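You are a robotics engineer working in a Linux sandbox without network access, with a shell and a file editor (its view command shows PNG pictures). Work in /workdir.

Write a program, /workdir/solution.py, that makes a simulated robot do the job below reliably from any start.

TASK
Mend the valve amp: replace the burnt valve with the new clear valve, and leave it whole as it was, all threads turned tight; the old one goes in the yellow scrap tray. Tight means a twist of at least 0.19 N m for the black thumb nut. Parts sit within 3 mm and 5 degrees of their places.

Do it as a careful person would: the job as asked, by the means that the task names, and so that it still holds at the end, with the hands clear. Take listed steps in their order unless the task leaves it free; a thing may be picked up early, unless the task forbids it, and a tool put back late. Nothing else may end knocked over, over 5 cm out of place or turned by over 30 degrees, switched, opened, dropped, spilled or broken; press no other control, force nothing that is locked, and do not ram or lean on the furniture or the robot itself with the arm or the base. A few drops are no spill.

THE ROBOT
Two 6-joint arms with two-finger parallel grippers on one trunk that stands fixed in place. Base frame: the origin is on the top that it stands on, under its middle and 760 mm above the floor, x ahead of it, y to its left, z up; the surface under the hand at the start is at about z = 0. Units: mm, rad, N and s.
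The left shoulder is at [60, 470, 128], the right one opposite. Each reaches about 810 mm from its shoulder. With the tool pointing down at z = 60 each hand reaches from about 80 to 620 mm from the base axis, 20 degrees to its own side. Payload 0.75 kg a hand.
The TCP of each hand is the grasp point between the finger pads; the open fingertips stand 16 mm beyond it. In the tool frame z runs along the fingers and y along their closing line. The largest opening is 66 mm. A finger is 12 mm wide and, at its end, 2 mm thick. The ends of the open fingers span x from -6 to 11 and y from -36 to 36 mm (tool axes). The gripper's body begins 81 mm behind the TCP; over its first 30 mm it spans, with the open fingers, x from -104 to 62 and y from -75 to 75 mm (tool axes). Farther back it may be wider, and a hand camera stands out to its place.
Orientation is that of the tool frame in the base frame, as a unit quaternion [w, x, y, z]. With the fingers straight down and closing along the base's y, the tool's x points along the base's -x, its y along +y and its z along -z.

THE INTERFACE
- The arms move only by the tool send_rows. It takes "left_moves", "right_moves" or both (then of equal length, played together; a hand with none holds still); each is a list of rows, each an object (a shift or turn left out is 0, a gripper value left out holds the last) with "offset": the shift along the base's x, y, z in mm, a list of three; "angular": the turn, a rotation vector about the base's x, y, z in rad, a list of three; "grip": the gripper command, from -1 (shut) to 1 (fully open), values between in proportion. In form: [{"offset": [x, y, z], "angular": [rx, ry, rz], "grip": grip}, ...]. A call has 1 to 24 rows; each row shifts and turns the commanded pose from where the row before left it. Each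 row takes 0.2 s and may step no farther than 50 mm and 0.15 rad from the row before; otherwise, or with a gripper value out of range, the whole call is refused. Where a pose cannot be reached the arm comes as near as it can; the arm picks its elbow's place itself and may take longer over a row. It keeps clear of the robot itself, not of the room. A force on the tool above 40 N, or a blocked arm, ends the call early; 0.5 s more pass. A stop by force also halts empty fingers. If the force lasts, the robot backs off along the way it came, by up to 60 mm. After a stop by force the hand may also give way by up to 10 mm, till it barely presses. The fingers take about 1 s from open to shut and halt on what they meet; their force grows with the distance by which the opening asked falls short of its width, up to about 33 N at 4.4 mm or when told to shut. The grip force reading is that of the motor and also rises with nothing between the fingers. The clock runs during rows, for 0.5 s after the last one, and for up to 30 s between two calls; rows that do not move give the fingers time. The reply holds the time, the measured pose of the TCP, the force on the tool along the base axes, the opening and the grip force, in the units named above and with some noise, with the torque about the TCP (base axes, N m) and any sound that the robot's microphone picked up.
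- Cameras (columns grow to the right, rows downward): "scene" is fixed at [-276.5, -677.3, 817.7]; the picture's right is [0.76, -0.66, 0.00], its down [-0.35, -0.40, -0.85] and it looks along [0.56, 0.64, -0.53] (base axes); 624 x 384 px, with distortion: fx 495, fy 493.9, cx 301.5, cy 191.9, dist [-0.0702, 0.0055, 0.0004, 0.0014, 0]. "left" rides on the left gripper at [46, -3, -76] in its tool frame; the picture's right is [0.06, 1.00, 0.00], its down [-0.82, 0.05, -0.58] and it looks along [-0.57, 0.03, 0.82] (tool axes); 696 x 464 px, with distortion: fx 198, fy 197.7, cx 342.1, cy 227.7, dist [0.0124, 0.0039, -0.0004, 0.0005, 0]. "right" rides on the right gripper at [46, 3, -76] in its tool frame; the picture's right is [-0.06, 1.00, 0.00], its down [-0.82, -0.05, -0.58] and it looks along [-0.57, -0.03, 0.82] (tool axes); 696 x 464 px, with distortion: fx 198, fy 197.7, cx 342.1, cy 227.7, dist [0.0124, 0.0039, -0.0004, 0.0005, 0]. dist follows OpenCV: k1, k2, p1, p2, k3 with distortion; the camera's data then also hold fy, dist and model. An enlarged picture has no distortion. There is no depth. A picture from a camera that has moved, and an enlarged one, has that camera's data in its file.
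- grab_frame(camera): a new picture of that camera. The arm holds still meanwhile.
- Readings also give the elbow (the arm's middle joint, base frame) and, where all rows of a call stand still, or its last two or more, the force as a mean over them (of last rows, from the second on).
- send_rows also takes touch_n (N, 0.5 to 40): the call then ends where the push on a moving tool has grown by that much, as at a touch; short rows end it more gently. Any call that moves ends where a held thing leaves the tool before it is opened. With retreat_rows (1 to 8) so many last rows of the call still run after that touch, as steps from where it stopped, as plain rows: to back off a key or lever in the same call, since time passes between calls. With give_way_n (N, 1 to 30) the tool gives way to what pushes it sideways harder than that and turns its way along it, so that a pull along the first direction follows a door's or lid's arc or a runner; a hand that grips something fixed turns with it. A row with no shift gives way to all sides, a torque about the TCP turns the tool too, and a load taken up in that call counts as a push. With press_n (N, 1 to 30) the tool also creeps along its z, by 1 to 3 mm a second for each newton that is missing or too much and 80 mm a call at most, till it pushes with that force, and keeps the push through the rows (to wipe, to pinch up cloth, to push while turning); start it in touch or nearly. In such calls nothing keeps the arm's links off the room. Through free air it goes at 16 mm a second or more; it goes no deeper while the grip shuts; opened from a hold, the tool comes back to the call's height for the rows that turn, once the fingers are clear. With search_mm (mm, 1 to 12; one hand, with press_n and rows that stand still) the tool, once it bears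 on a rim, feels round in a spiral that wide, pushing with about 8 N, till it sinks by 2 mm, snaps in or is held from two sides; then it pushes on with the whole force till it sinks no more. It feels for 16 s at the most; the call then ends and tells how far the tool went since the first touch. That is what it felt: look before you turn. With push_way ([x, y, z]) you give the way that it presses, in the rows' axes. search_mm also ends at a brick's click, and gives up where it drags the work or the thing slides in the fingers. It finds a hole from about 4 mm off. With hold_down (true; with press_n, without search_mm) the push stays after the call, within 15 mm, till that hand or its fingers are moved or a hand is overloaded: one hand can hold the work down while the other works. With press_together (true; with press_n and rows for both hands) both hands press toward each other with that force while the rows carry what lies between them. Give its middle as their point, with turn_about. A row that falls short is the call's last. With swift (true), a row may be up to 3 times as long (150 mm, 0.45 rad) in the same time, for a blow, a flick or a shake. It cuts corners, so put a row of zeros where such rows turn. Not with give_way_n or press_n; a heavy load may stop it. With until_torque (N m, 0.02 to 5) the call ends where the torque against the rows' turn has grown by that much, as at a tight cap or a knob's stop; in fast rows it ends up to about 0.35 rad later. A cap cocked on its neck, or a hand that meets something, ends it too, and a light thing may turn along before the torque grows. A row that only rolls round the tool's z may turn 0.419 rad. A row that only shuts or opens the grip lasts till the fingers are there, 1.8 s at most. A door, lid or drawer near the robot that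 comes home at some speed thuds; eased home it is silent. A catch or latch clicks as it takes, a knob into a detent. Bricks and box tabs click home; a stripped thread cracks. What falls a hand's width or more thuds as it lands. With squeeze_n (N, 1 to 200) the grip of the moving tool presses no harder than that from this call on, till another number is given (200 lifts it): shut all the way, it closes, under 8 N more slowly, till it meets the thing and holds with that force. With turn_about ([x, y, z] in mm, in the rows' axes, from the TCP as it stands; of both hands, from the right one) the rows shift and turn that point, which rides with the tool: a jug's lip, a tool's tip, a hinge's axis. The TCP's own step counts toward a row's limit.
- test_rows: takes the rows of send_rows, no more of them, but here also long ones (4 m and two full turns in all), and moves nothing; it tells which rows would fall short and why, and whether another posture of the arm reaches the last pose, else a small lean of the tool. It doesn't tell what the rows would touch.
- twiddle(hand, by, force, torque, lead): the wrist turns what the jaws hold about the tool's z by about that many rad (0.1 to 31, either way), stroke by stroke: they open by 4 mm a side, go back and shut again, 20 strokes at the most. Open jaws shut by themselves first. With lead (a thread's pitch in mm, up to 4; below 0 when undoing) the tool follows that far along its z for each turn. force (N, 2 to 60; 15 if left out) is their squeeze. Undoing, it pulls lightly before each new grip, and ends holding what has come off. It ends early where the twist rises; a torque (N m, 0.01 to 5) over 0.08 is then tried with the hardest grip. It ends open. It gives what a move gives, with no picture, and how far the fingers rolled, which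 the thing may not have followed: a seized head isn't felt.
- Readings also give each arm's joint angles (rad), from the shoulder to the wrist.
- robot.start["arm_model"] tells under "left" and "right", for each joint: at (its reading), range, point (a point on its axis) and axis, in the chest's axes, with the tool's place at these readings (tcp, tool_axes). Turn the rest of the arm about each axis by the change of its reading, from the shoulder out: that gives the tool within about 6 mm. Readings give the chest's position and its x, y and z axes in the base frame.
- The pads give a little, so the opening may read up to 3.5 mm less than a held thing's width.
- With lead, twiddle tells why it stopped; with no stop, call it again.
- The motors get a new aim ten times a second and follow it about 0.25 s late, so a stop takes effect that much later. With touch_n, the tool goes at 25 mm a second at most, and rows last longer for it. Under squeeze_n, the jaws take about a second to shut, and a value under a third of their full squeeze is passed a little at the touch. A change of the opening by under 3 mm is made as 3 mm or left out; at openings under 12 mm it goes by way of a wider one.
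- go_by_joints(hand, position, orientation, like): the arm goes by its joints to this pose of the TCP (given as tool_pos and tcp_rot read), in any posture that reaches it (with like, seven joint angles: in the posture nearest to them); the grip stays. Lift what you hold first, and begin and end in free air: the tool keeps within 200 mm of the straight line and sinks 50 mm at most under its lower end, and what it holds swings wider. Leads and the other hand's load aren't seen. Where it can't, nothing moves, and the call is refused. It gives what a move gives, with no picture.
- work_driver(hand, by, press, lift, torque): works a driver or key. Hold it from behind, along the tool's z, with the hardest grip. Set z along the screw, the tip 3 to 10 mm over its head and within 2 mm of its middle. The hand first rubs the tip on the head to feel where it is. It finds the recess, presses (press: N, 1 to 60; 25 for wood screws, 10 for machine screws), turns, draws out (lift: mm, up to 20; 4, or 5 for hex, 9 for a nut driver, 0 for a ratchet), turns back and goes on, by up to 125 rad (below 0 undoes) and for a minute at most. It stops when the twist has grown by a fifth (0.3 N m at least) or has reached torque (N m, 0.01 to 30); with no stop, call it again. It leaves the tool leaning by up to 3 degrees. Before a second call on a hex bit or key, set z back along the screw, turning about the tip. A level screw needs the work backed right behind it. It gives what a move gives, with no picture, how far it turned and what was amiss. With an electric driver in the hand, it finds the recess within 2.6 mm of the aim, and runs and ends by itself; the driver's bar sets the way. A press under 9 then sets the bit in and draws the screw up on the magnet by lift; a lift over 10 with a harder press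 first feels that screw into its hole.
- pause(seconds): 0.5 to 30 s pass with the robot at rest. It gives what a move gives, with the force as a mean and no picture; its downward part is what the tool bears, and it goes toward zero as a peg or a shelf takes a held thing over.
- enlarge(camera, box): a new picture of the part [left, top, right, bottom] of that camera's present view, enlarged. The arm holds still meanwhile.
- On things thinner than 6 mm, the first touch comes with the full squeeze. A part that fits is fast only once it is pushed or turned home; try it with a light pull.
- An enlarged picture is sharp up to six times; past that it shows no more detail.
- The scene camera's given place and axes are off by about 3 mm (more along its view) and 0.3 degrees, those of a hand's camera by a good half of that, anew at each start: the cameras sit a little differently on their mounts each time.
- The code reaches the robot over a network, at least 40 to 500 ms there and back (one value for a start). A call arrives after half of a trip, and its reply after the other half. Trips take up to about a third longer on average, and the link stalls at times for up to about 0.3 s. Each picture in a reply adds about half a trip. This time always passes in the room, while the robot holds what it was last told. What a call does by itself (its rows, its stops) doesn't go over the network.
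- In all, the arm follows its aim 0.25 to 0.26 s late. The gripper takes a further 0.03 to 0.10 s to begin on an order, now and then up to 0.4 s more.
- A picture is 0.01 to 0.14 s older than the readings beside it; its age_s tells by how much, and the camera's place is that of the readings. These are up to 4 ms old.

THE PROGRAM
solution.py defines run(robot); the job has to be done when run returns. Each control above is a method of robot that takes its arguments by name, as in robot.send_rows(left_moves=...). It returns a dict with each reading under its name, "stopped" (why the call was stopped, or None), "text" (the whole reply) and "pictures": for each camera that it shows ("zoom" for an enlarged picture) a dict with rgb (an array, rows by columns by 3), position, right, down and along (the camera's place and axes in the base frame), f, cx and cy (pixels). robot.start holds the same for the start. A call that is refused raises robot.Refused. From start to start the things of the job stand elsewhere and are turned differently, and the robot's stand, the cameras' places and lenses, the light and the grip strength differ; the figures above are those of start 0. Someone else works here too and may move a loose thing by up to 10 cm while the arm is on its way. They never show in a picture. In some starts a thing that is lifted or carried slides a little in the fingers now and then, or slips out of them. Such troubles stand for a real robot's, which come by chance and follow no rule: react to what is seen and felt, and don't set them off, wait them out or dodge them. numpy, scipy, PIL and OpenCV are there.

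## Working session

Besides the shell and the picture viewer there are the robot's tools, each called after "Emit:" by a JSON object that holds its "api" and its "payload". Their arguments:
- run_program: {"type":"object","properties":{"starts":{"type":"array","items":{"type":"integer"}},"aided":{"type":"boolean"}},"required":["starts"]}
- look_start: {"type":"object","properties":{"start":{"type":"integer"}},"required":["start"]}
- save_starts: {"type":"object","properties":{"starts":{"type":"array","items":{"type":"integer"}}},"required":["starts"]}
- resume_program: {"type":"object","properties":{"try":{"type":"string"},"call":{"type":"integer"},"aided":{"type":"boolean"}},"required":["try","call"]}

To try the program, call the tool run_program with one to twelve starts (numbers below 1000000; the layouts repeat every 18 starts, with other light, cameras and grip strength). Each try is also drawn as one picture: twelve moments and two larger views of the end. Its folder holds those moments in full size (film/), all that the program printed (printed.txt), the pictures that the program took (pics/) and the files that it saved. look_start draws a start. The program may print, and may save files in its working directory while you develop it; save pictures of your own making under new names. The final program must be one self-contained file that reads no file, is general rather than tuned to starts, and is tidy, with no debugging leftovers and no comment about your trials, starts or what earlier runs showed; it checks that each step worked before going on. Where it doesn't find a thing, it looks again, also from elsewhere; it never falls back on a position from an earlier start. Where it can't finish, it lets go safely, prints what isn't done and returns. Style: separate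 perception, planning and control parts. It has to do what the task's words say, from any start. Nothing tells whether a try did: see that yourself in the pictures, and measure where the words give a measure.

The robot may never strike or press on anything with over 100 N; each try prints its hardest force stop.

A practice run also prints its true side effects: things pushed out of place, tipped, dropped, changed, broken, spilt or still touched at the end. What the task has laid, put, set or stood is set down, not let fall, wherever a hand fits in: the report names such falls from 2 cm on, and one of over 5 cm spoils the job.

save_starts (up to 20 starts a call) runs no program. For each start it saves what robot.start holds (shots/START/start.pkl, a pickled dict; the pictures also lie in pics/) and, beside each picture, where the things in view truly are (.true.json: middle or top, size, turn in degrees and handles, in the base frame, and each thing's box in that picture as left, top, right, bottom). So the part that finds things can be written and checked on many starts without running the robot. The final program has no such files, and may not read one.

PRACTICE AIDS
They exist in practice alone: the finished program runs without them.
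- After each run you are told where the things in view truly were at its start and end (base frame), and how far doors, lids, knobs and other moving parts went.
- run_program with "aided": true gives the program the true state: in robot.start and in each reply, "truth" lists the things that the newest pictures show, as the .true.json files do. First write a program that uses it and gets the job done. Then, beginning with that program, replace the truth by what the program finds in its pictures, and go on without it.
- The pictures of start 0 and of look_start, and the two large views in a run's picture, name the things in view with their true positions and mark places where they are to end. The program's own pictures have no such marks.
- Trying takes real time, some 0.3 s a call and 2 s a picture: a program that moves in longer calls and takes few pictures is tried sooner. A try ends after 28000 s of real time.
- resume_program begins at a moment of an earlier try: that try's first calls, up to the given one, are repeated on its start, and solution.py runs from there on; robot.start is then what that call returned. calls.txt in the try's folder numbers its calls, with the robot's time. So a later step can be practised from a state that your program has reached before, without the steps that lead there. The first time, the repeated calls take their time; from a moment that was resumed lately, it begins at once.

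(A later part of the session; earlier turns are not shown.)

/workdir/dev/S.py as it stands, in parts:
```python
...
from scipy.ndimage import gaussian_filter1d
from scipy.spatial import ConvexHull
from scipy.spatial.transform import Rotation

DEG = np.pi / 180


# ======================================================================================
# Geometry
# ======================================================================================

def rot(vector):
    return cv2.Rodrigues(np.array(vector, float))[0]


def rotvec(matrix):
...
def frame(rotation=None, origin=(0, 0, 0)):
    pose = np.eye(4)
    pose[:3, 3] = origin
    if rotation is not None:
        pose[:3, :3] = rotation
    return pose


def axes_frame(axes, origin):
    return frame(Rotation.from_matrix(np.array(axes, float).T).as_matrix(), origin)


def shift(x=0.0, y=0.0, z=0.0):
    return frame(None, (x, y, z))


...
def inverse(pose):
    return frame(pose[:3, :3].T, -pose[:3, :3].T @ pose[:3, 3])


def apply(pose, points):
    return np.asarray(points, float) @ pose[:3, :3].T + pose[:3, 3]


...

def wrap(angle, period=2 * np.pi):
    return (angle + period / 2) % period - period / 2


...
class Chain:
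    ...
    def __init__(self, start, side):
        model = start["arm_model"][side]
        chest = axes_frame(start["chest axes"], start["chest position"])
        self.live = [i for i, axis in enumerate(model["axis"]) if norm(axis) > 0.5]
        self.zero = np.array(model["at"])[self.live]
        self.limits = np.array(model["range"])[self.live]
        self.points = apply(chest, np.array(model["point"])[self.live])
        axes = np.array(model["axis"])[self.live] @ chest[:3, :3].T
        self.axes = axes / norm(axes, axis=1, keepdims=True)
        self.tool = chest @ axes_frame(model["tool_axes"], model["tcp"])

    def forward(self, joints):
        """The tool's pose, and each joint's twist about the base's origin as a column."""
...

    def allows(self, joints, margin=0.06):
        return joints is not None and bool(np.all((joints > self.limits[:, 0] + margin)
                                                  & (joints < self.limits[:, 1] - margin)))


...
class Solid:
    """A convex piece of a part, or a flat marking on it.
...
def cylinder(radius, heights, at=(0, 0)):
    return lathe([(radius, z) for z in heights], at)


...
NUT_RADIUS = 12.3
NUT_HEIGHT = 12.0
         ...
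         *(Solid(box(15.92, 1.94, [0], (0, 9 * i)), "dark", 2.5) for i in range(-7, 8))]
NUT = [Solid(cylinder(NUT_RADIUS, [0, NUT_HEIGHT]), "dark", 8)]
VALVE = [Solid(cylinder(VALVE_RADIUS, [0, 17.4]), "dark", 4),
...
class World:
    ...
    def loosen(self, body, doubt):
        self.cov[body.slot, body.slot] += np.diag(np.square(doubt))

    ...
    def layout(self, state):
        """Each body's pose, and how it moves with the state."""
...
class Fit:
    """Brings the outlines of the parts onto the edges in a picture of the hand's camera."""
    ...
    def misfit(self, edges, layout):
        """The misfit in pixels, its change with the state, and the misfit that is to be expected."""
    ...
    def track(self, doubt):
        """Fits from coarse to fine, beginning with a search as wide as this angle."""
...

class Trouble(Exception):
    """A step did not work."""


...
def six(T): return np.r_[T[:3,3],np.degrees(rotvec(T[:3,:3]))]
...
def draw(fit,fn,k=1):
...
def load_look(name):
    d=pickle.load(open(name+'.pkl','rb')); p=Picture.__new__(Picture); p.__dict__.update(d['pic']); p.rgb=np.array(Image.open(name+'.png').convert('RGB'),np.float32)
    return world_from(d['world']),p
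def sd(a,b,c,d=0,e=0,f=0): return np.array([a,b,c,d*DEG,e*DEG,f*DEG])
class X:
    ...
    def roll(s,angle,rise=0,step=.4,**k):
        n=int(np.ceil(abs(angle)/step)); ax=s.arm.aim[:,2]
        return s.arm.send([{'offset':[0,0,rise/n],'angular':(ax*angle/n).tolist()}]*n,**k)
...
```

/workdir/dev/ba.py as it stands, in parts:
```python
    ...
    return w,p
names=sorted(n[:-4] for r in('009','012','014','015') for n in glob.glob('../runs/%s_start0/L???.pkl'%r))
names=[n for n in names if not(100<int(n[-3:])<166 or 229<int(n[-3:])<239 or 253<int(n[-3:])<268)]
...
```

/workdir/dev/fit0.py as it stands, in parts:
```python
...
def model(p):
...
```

View /workdir/v/c_scene.png

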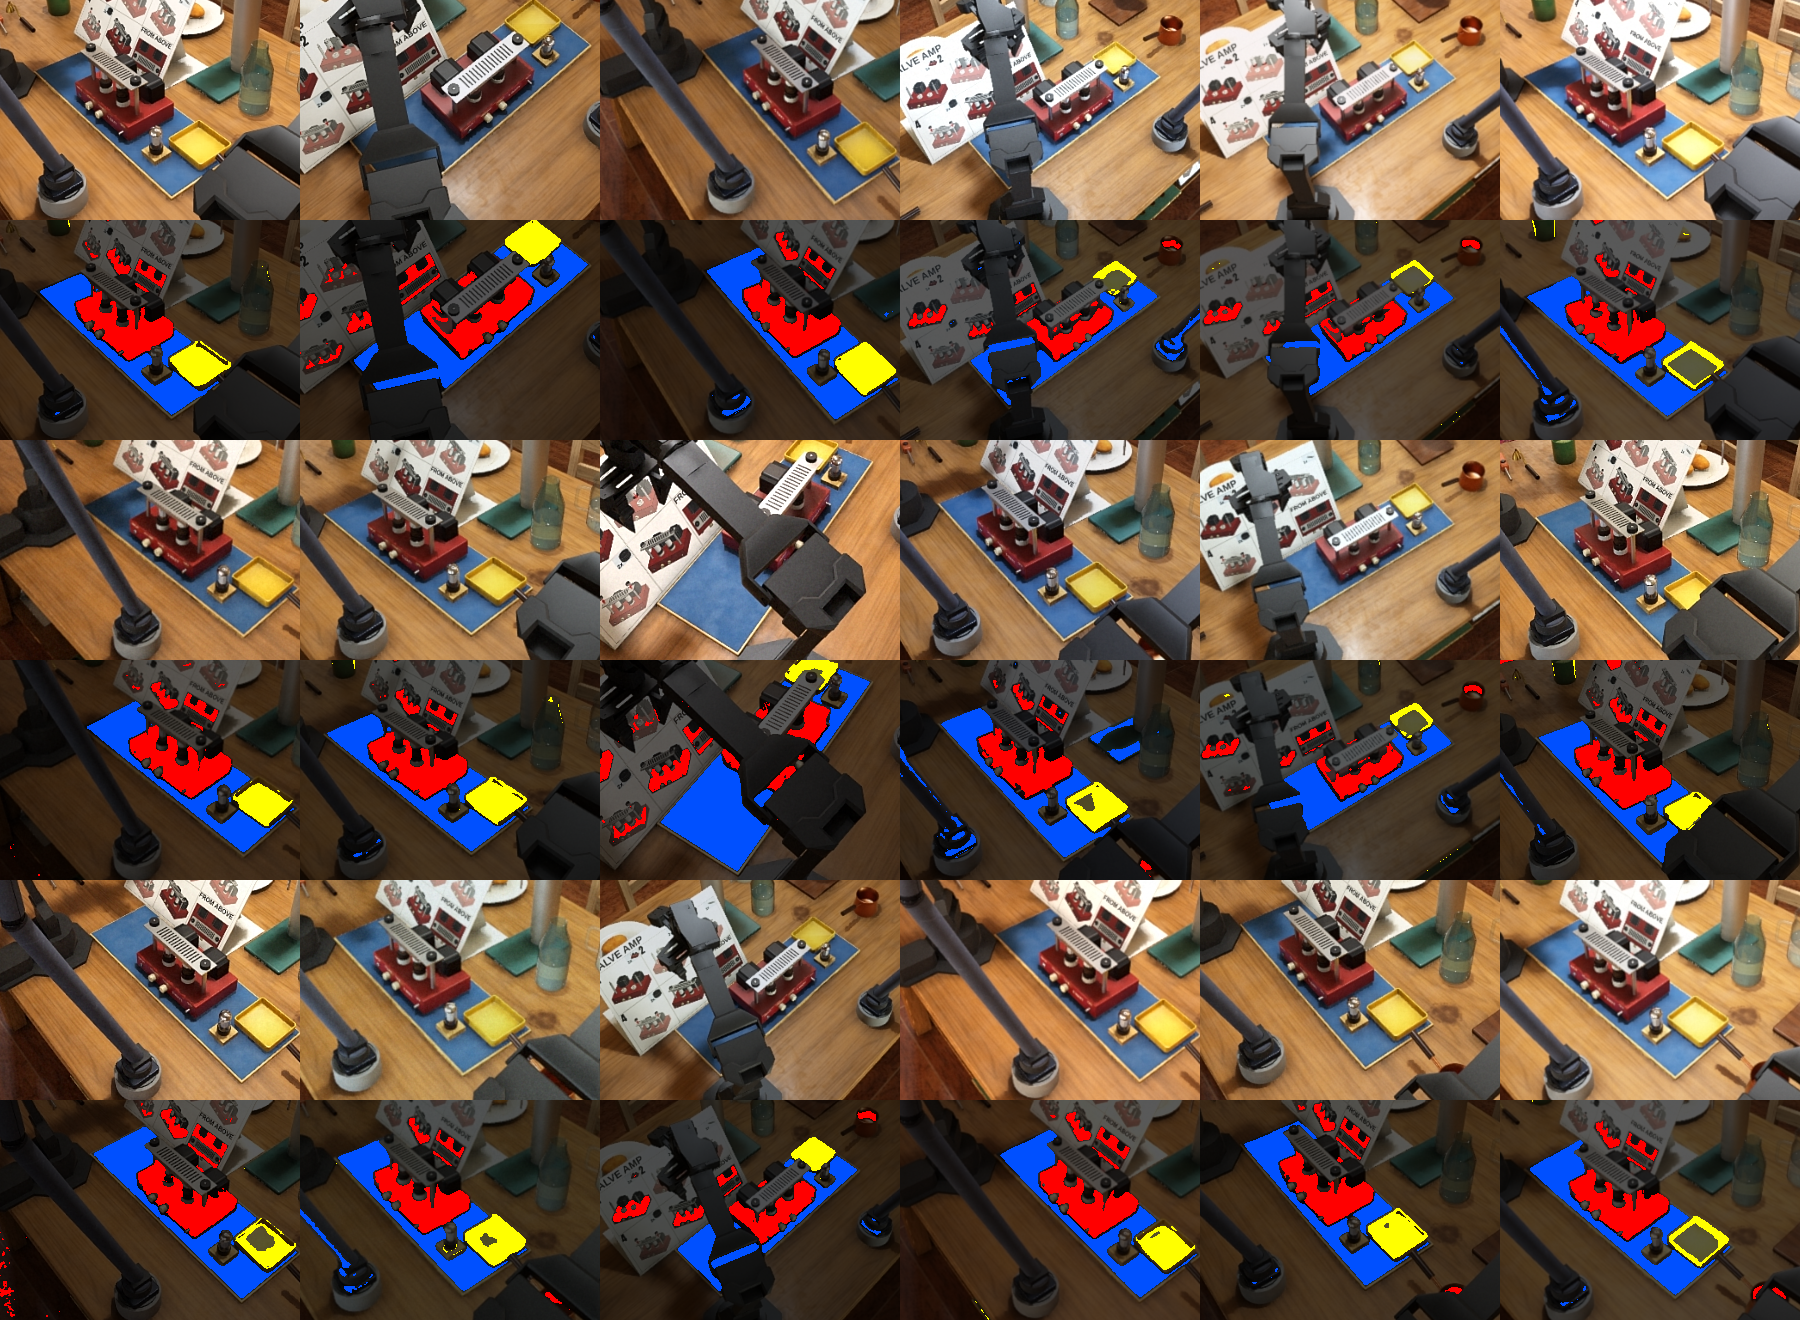

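View /workdir/v/c_left.png

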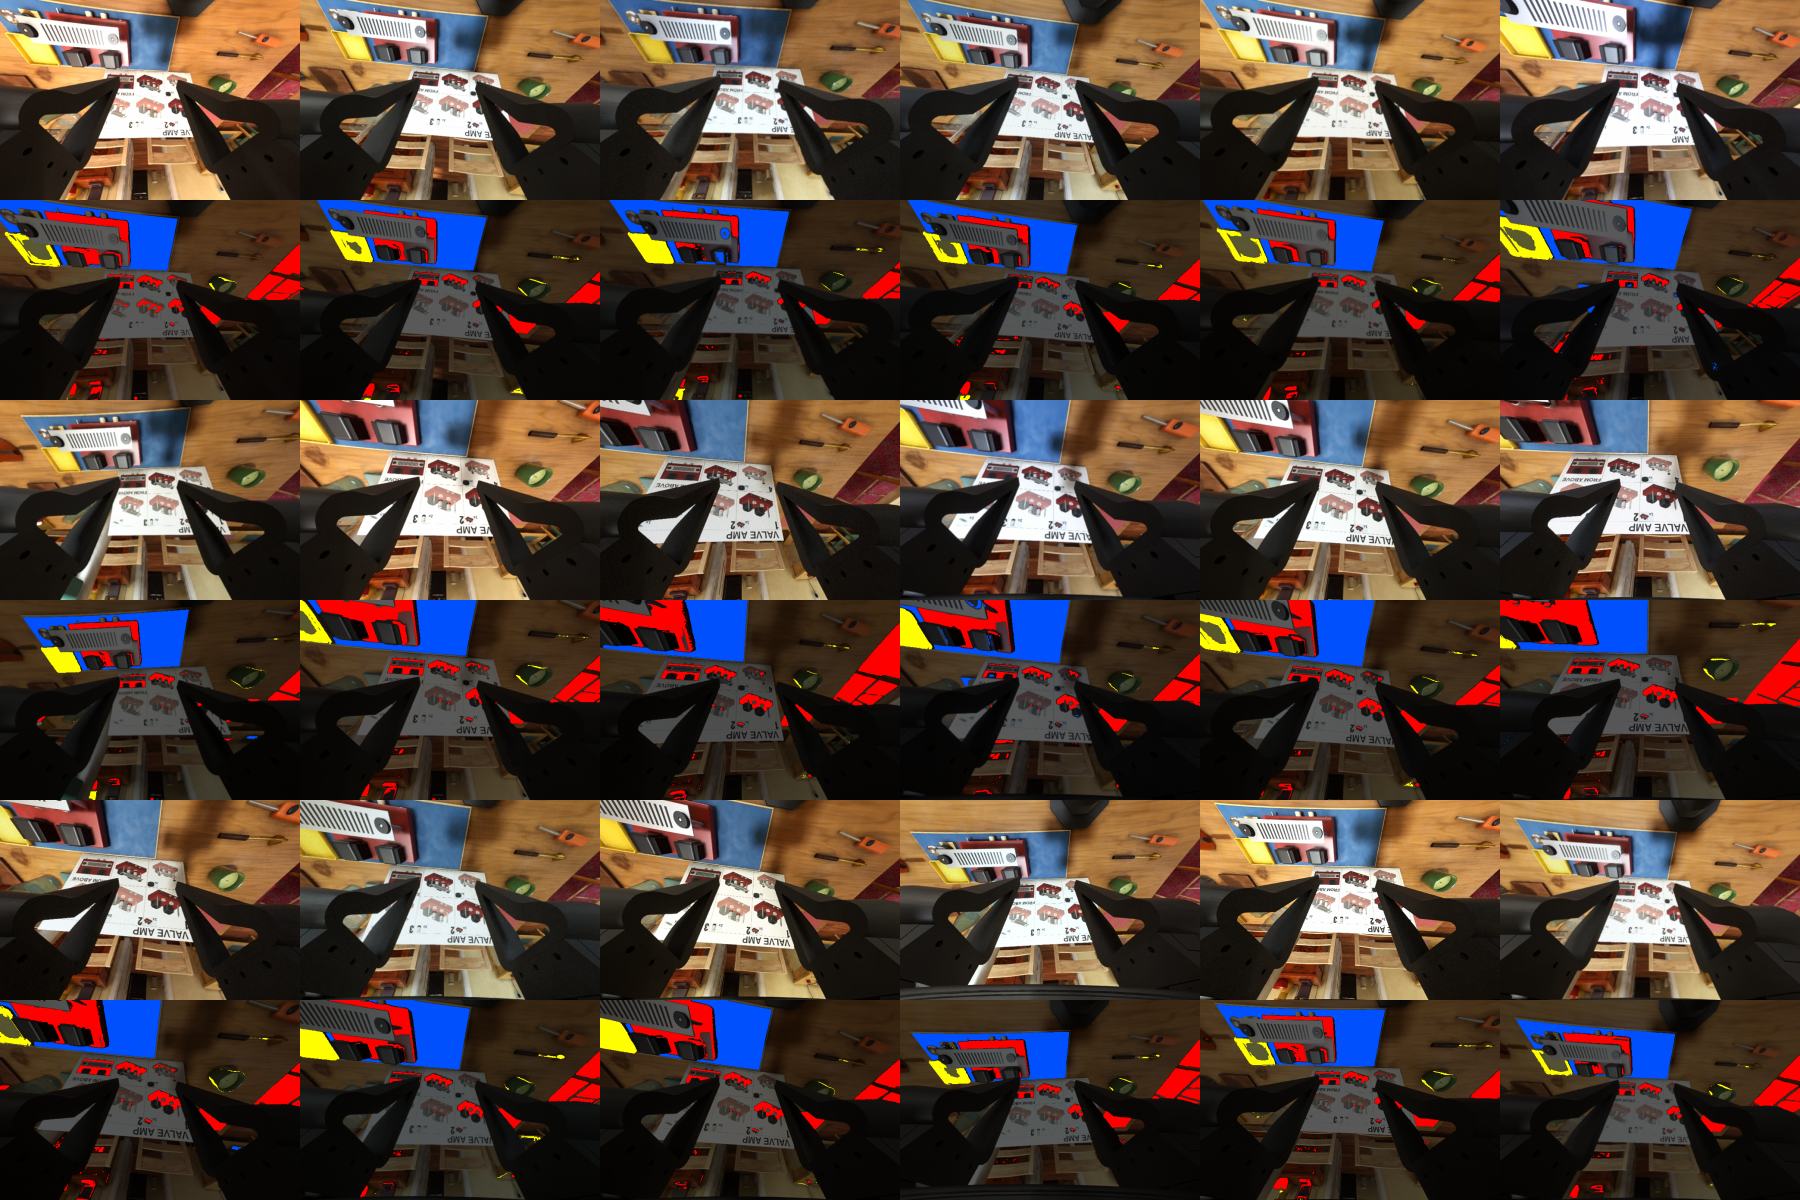

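```bash
cd /workdir; mkdir -p old; cp -r src old/src1; cp dev/dbg.py dev/x0.py dev/mk.sh old/; python - <<'E'
s=open('src/p1_geometry.py').read()
s=s.replace('from scipy.spatial import ConvexHull','from scipy.spatial import ConvexHull, cKDTree')
s=s.replace('''DEG = np.pi / 180
''','''DEG = np.pi / 180
UP = np.array([0.0, 0.0, 1.0])


class Trouble(Exception):
    """A step did not work."""


class Dropped(Trouble):
    """The part in the hand has left it."""
''')
s=s.replace('''def wrap(angle''','''def tilt_of(pose):
    return np.arccos(min(abs(pose[2, 2]), 1.0))


def raised(pose, height):
    return shift(z=height) @ pose


def heading_way(yaw):
    return np.array([np.cos(yaw), np.sin(yaw), 0.0])


def spread(sideways, height, tilt=0.0, yaw=0.0):
    """The standard deviations of a pose, given in mm and degrees."""
    return np.array([sideways, sideways, height, tilt * DEG, tilt * DEG, yaw * DEG])


def wrap(angle''')
s=s.replace('''def axes_frame(''','''def quaternion_frame(quaternion, origin):
    return frame(Rotation.from_quat(np.roll(quaternion, -1)).as_matrix(), origin)


def quaternion_of(pose):
    return np.roll(Rotation.from_matrix(pose[:3, :3]).as_quat(), 1)


def axes_frame(''')
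s=s.replace('''        self.tool = chest @ axes_frame(model["tool_axes"], model["tcp"])
''','''        self.tool = chest @ axes_frame(model["tool_axes"], model["tcp"])
        self.shoulder = self.points[1]
''')
s=s.replace('''    def allows(self, joints, margin=0.06):''','''    def torques(self, joints, force):
        """The joint torques (N m) with which the tool exerts this force."""
        pose, twists = self.forward(joints)
        return (twists[:3].T + np.cross(twists[3:].T, pose[:3, 3])) @ force / 1000

    def allows(self, joints, margin=0.05):''')
open('src/p1_geometry.py','w').write(s)

s=open('src/p2_parts.py').read()
s=s.replace('''NUT = [Solid(cylinder(NUT_RADIUS, [0, NUT_HEIGHT]), "dark", 8)]''','''NUT = [Solid(cylinder(NUT_RADIUS, [0, NUT_HEIGHT]), "any", 6),
       Solid(cylinder(NUT_RADIUS - 0.2, [NUT_HEIGHT]), "any", 3),
       Solid(cylinder(3.1, [NUT_HEIGHT]), "dark", 3)]''')
open('src/p2_parts.py','w').write(s)
E
sed -i 's/^class Trouble(Exception):$/class Trouble0(Exception):/' src/p5_control.py
bash dev/mk.sh x10; cd dev; cat > t12.py <<'E'
from S import *
import S,glob
names=[n[:-4] for r in('009','012','014','019','020') for n in sorted(glob.glob('../runs/%s_start0/L???.pkl'%r))]
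out=[]
for name in names:
    w,p=load_look(name)
    for n in('nut0','nut1'): w.loosen(w.by[n],sd(1.5,1.5,1,*((2,2) if w.by[n].parent is w.hand else())))
    f=Fit(w,p).track(1.5*DEG); lay=w.layout(f.state); line=''
    for n in('nut0','nut1'):
        b=w.by[n]; es=[e for e in f.edges if e.body is b]
        if sum(len(e.points) for e in es)<40: continue
        line+=' %s/%s'%(n,b.parent.name)
        for e in es:
            err,_,noise=f.misfit(e,lay); g=e.found&(abs(err)<2*noise); sc=p.focal[0]/apply(inverse(lay[w.camera][0]@p.lens)@lay[b][0],e.points)[:,2]
            line+=' [%d %d %.2f %+.2f]'%(NUT.index(e.solid),len(g),g.mean(),np.median(err/sc))
        line+=' '+str(six(inverse(lay[b.parent][0])@lay[b][0])[:3])
    if line: print(name[-15:],line); draw(f,'../v/n%s.png'%name[-3:])
E
python t12.py | tail -42
```

```text
012_start0/L083  nut0/amp [0 28 0.82 +0.11] [1 23 0.74 -0.12] [2 12 0.25 -0.57] [-25.   -91.83 140.98]
012_start0/L085  nut0/amp [0 27 0.74 +0.21] [1 23 0.96 -0.04] [2 12 0.25 -0.42] [-25.04 -91.92 140.58]
012_start0/L091  nut0/amp [0 34 0.82 +0.14] [1 28 1.00 -0.03] [2 12 0.00 -0.47] [-25.02 -91.95 140.38]
012_start0/L101  nut0/amp [0 35 0.91 +0.06] [1 29 0.93 -0.04] [2 12 0.50 -0.25] [-25.43 -91.7  141.29]
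012_start0/L109  nut0/amp [0 36 0.81 +0.08] [1 29 0.90 -0.08] [2 12 0.75 -0.18] [-24.35 -91.96 142.08]
012_start0/L117  nut0/amp [0 35 0.74 +0.04] [1 29 0.86 -0.08] [2 12 0.67 -0.02] [-25.15 -91.99 142.8 ]
012_start0/L125  nut0/amp [0 34 0.74 +0.03] [1 28 0.96 -0.02] [2 12 0.75 -0.07] [-24.94 -91.82 143.38]
012_start0/L133  nut0/amp [0 36 0.67 +0.00] [1 29 0.86 -0.09] [2 12 0.75 -0.07] [-24.79 -91.96 144.5 ]
012_start0/L141  nut0/amp [0 35 0.66 -0.02] [1 28 0.86 -0.06] [2 12 1.00 -0.05] [-24.73 -92.03 145.24]
012_start0/L149  nut0/amp [0 29 0.79 +0.07] [1 25 1.00 -0.08] [2 12 1.00 -0.07] [-25.11 -91.76 145.82]
012_start0/L157  nut0/amp [0 36 0.72 +0.05] [1 29 0.97 -0.07] [2 12 1.00 +0.01] [-24.51 -91.75 146.69]
012_start0/L165  nut0/amp [0 35 0.86 +0.07] [1 29 0.83 -0.07] [2 12 1.00 -0.05] [-24.53 -92.33 146.69]
014_start0/L170  nut0/amp [0 16 1.00 +0.06] [1 15 1.00 +0.02] [2 12 0.83 -0.06] [-24.88 -92.11 146.38]
014_start0/L173  nut0/hand [0 17 0.94 +0.06] [1 17 1.00 -0.05] [2 12 0.58 +0.33] [-0.08 -0.41 18.46]
014_start0/L177  nut0/hand [0 17 1.00 +0.03] [1 16 1.00 -0.05] [2 12 0.92 -0.04] [-0.17 -0.47 18.38]
014_start0/L179  nut0/hand [0 16 1.00 +0.06] [1 17 0.76 -0.08] [2 12 1.00 -0.11] [-0.13 -0.43 18.29]
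014_start0/L181  nut0/hand [0 15 0.93 -0.07] [1 14 1.00 -0.15] [2 12 1.00 -0.16] [-0.53 -0.4  17.37]
014_start0/L184  nut0/board [0 22 1.00 -0.05] [1 19 0.84 -0.26] [2 12 1.00 -0.14] [-28.01 258.14  -1.94]
014_start0/L206  nut0/board [0 25 0.68 -0.11] [1 19 0.89 -0.25] [2 12 1.00 -0.13] [-27.79 259.75  -1.45]
014_start0/L208  nut0/board [0 27 0.74 -0.13] [1 23 0.83 -0.22] [2 12 1.00 -0.13] [-27.97 259.67  -0.88]
014_start0/L211  nut0/board [0 18 1.00 -0.09] [1 16 1.00 -0.28] [2 12 1.00 -0.05] [-28.04 259.91  -1.63]
019_start0/L402  nut0/board [0 45 0.93 +0.06] [1 36 0.69 -0.25] [2 12 1.00 -0.23] [-27.88 258.16  -2.  ] nut1/board [0 44 0.82 +0.12] [1 35 0.89 -0.18] [2 12 1.00 -0.10] [ 32.67 258.66   0.  ]
019_start0/L406  nut0/board [0 25 1.00 -0.03] [1 21 0.86 -0.23] [2 12 1.00 -0.11] [-28.06 258.12  -1.84]
019_start0/L407  nut0/board [0 83 0.94 -0.02] [1 65 0.72 -0.19] [2 16 1.00 -0.23] [-28.12 258.39  -0.9 ]
019_start0/L411  nut0/board [0 35 0.89 -0.05] [1 29 0.97 -0.21] [2 12 1.00 -0.12] [-28.32 258.24  -1.33]
019_start0/L413  nut0/hand [0 16 1.00 -0.04] [1 13 1.00 -0.19] [2 12 1.00 -0.13] [ 1.23 -0.27 16.22]
019_start0/L414  nut0/hand [0 45 0.91 +0.02] [1 44 0.89 -0.08] [2 21 0.76 -0.19] [ 0.96 -0.22 16.17]
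019_start0/L417  nut0/hand [0 16 1.00 +0.02] [1 13 0.92 -0.16] [2 12 0.83 -0.11] [ 1.03 -0.25 16.53]
019_start0/L419  nut0/hand [0 16 1.00 +0.02] [1 14 1.00 -0.18] [2 12 0.33 +0.54] [ 1.17 -0.3  16.39]
019_start0/L423  nut0/hand [0 16 1.00 +0.02] [1 14 1.00 -0.15] [2 12 0.33 +0.50] [ 1.14 -0.27 16.49]
019_start0/L424  nut0/hand [0 45 0.98 +0.02] [1 43 0.88 -0.12] [2 21 0.38 +0.01] [ 1.12 -0.15 16.15]
019_start0/L429  nut0/hand [0 16 0.94 +0.07] [1 14 0.93 -0.26] [2 12 0.67 +0.27] [ 1.01 -0.36 16.61]
019_start0/L430  nut0/hand [0 45 0.87 +0.03] [1 44 0.84 -0.12] [2 21 0.48 -0.03] [ 1.01 -0.25 16.23]
019_start0/L434  nut0/hand [0 16 0.75 +0.07] [1 13 1.00 -0.11] [2 12 0.92 -0.02] [ 1.19 -0.28 16.57]
019_start0/L438  nut0/hand [0 16 0.88 -0.01] [1 14 0.93 -0.10] [2 12 1.00 -0.08] [ 1.17 -0.35 16.38]
019_start0/L440  nut0/hand [0 16 1.00 -0.01] [1 13 1.00 -0.23] [2 12 0.83 -0.06] [ 0.87 -0.26 16.15]
019_start0/L442  nut0/hand [0 16 1.00 +0.00] [1 13 0.62 -0.14] [2 12 0.83 -0.02] [ 0.7  -0.37 16.35]
020_start0/L448  nut0/amp [0 16 1.00 +0.06] [1 17 0.65 -0.14] [2 12 0.75 -0.15] [-24.84  92.31 144.73]
020_start0/L453  nut0/amp [0 18 0.94 +0.09] [1 18 0.72 -0.22] [2 12 0.83 -0.07] [-24.77  92.32 144.17]
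020_start0/L458  nut0/amp [0 17 0.88 +0.12] [1 17 0.53 -0.04] [2 12 0.58 +0.01] [-24.09  91.85 143.21]
020_start0/L463  nut0/amp [0 18 1.00 +0.18] [1 17 0.76 -0.06] [2 12 0.58 +0.06] [-23.9   91.67 142.73]
020_start0/L468  nut0/amp [0 16 0.69 +0.10] [1 16 0.56 +0.07] [2 12 0.33 -0.32] [-24.92  91.72 143.7 ]
```

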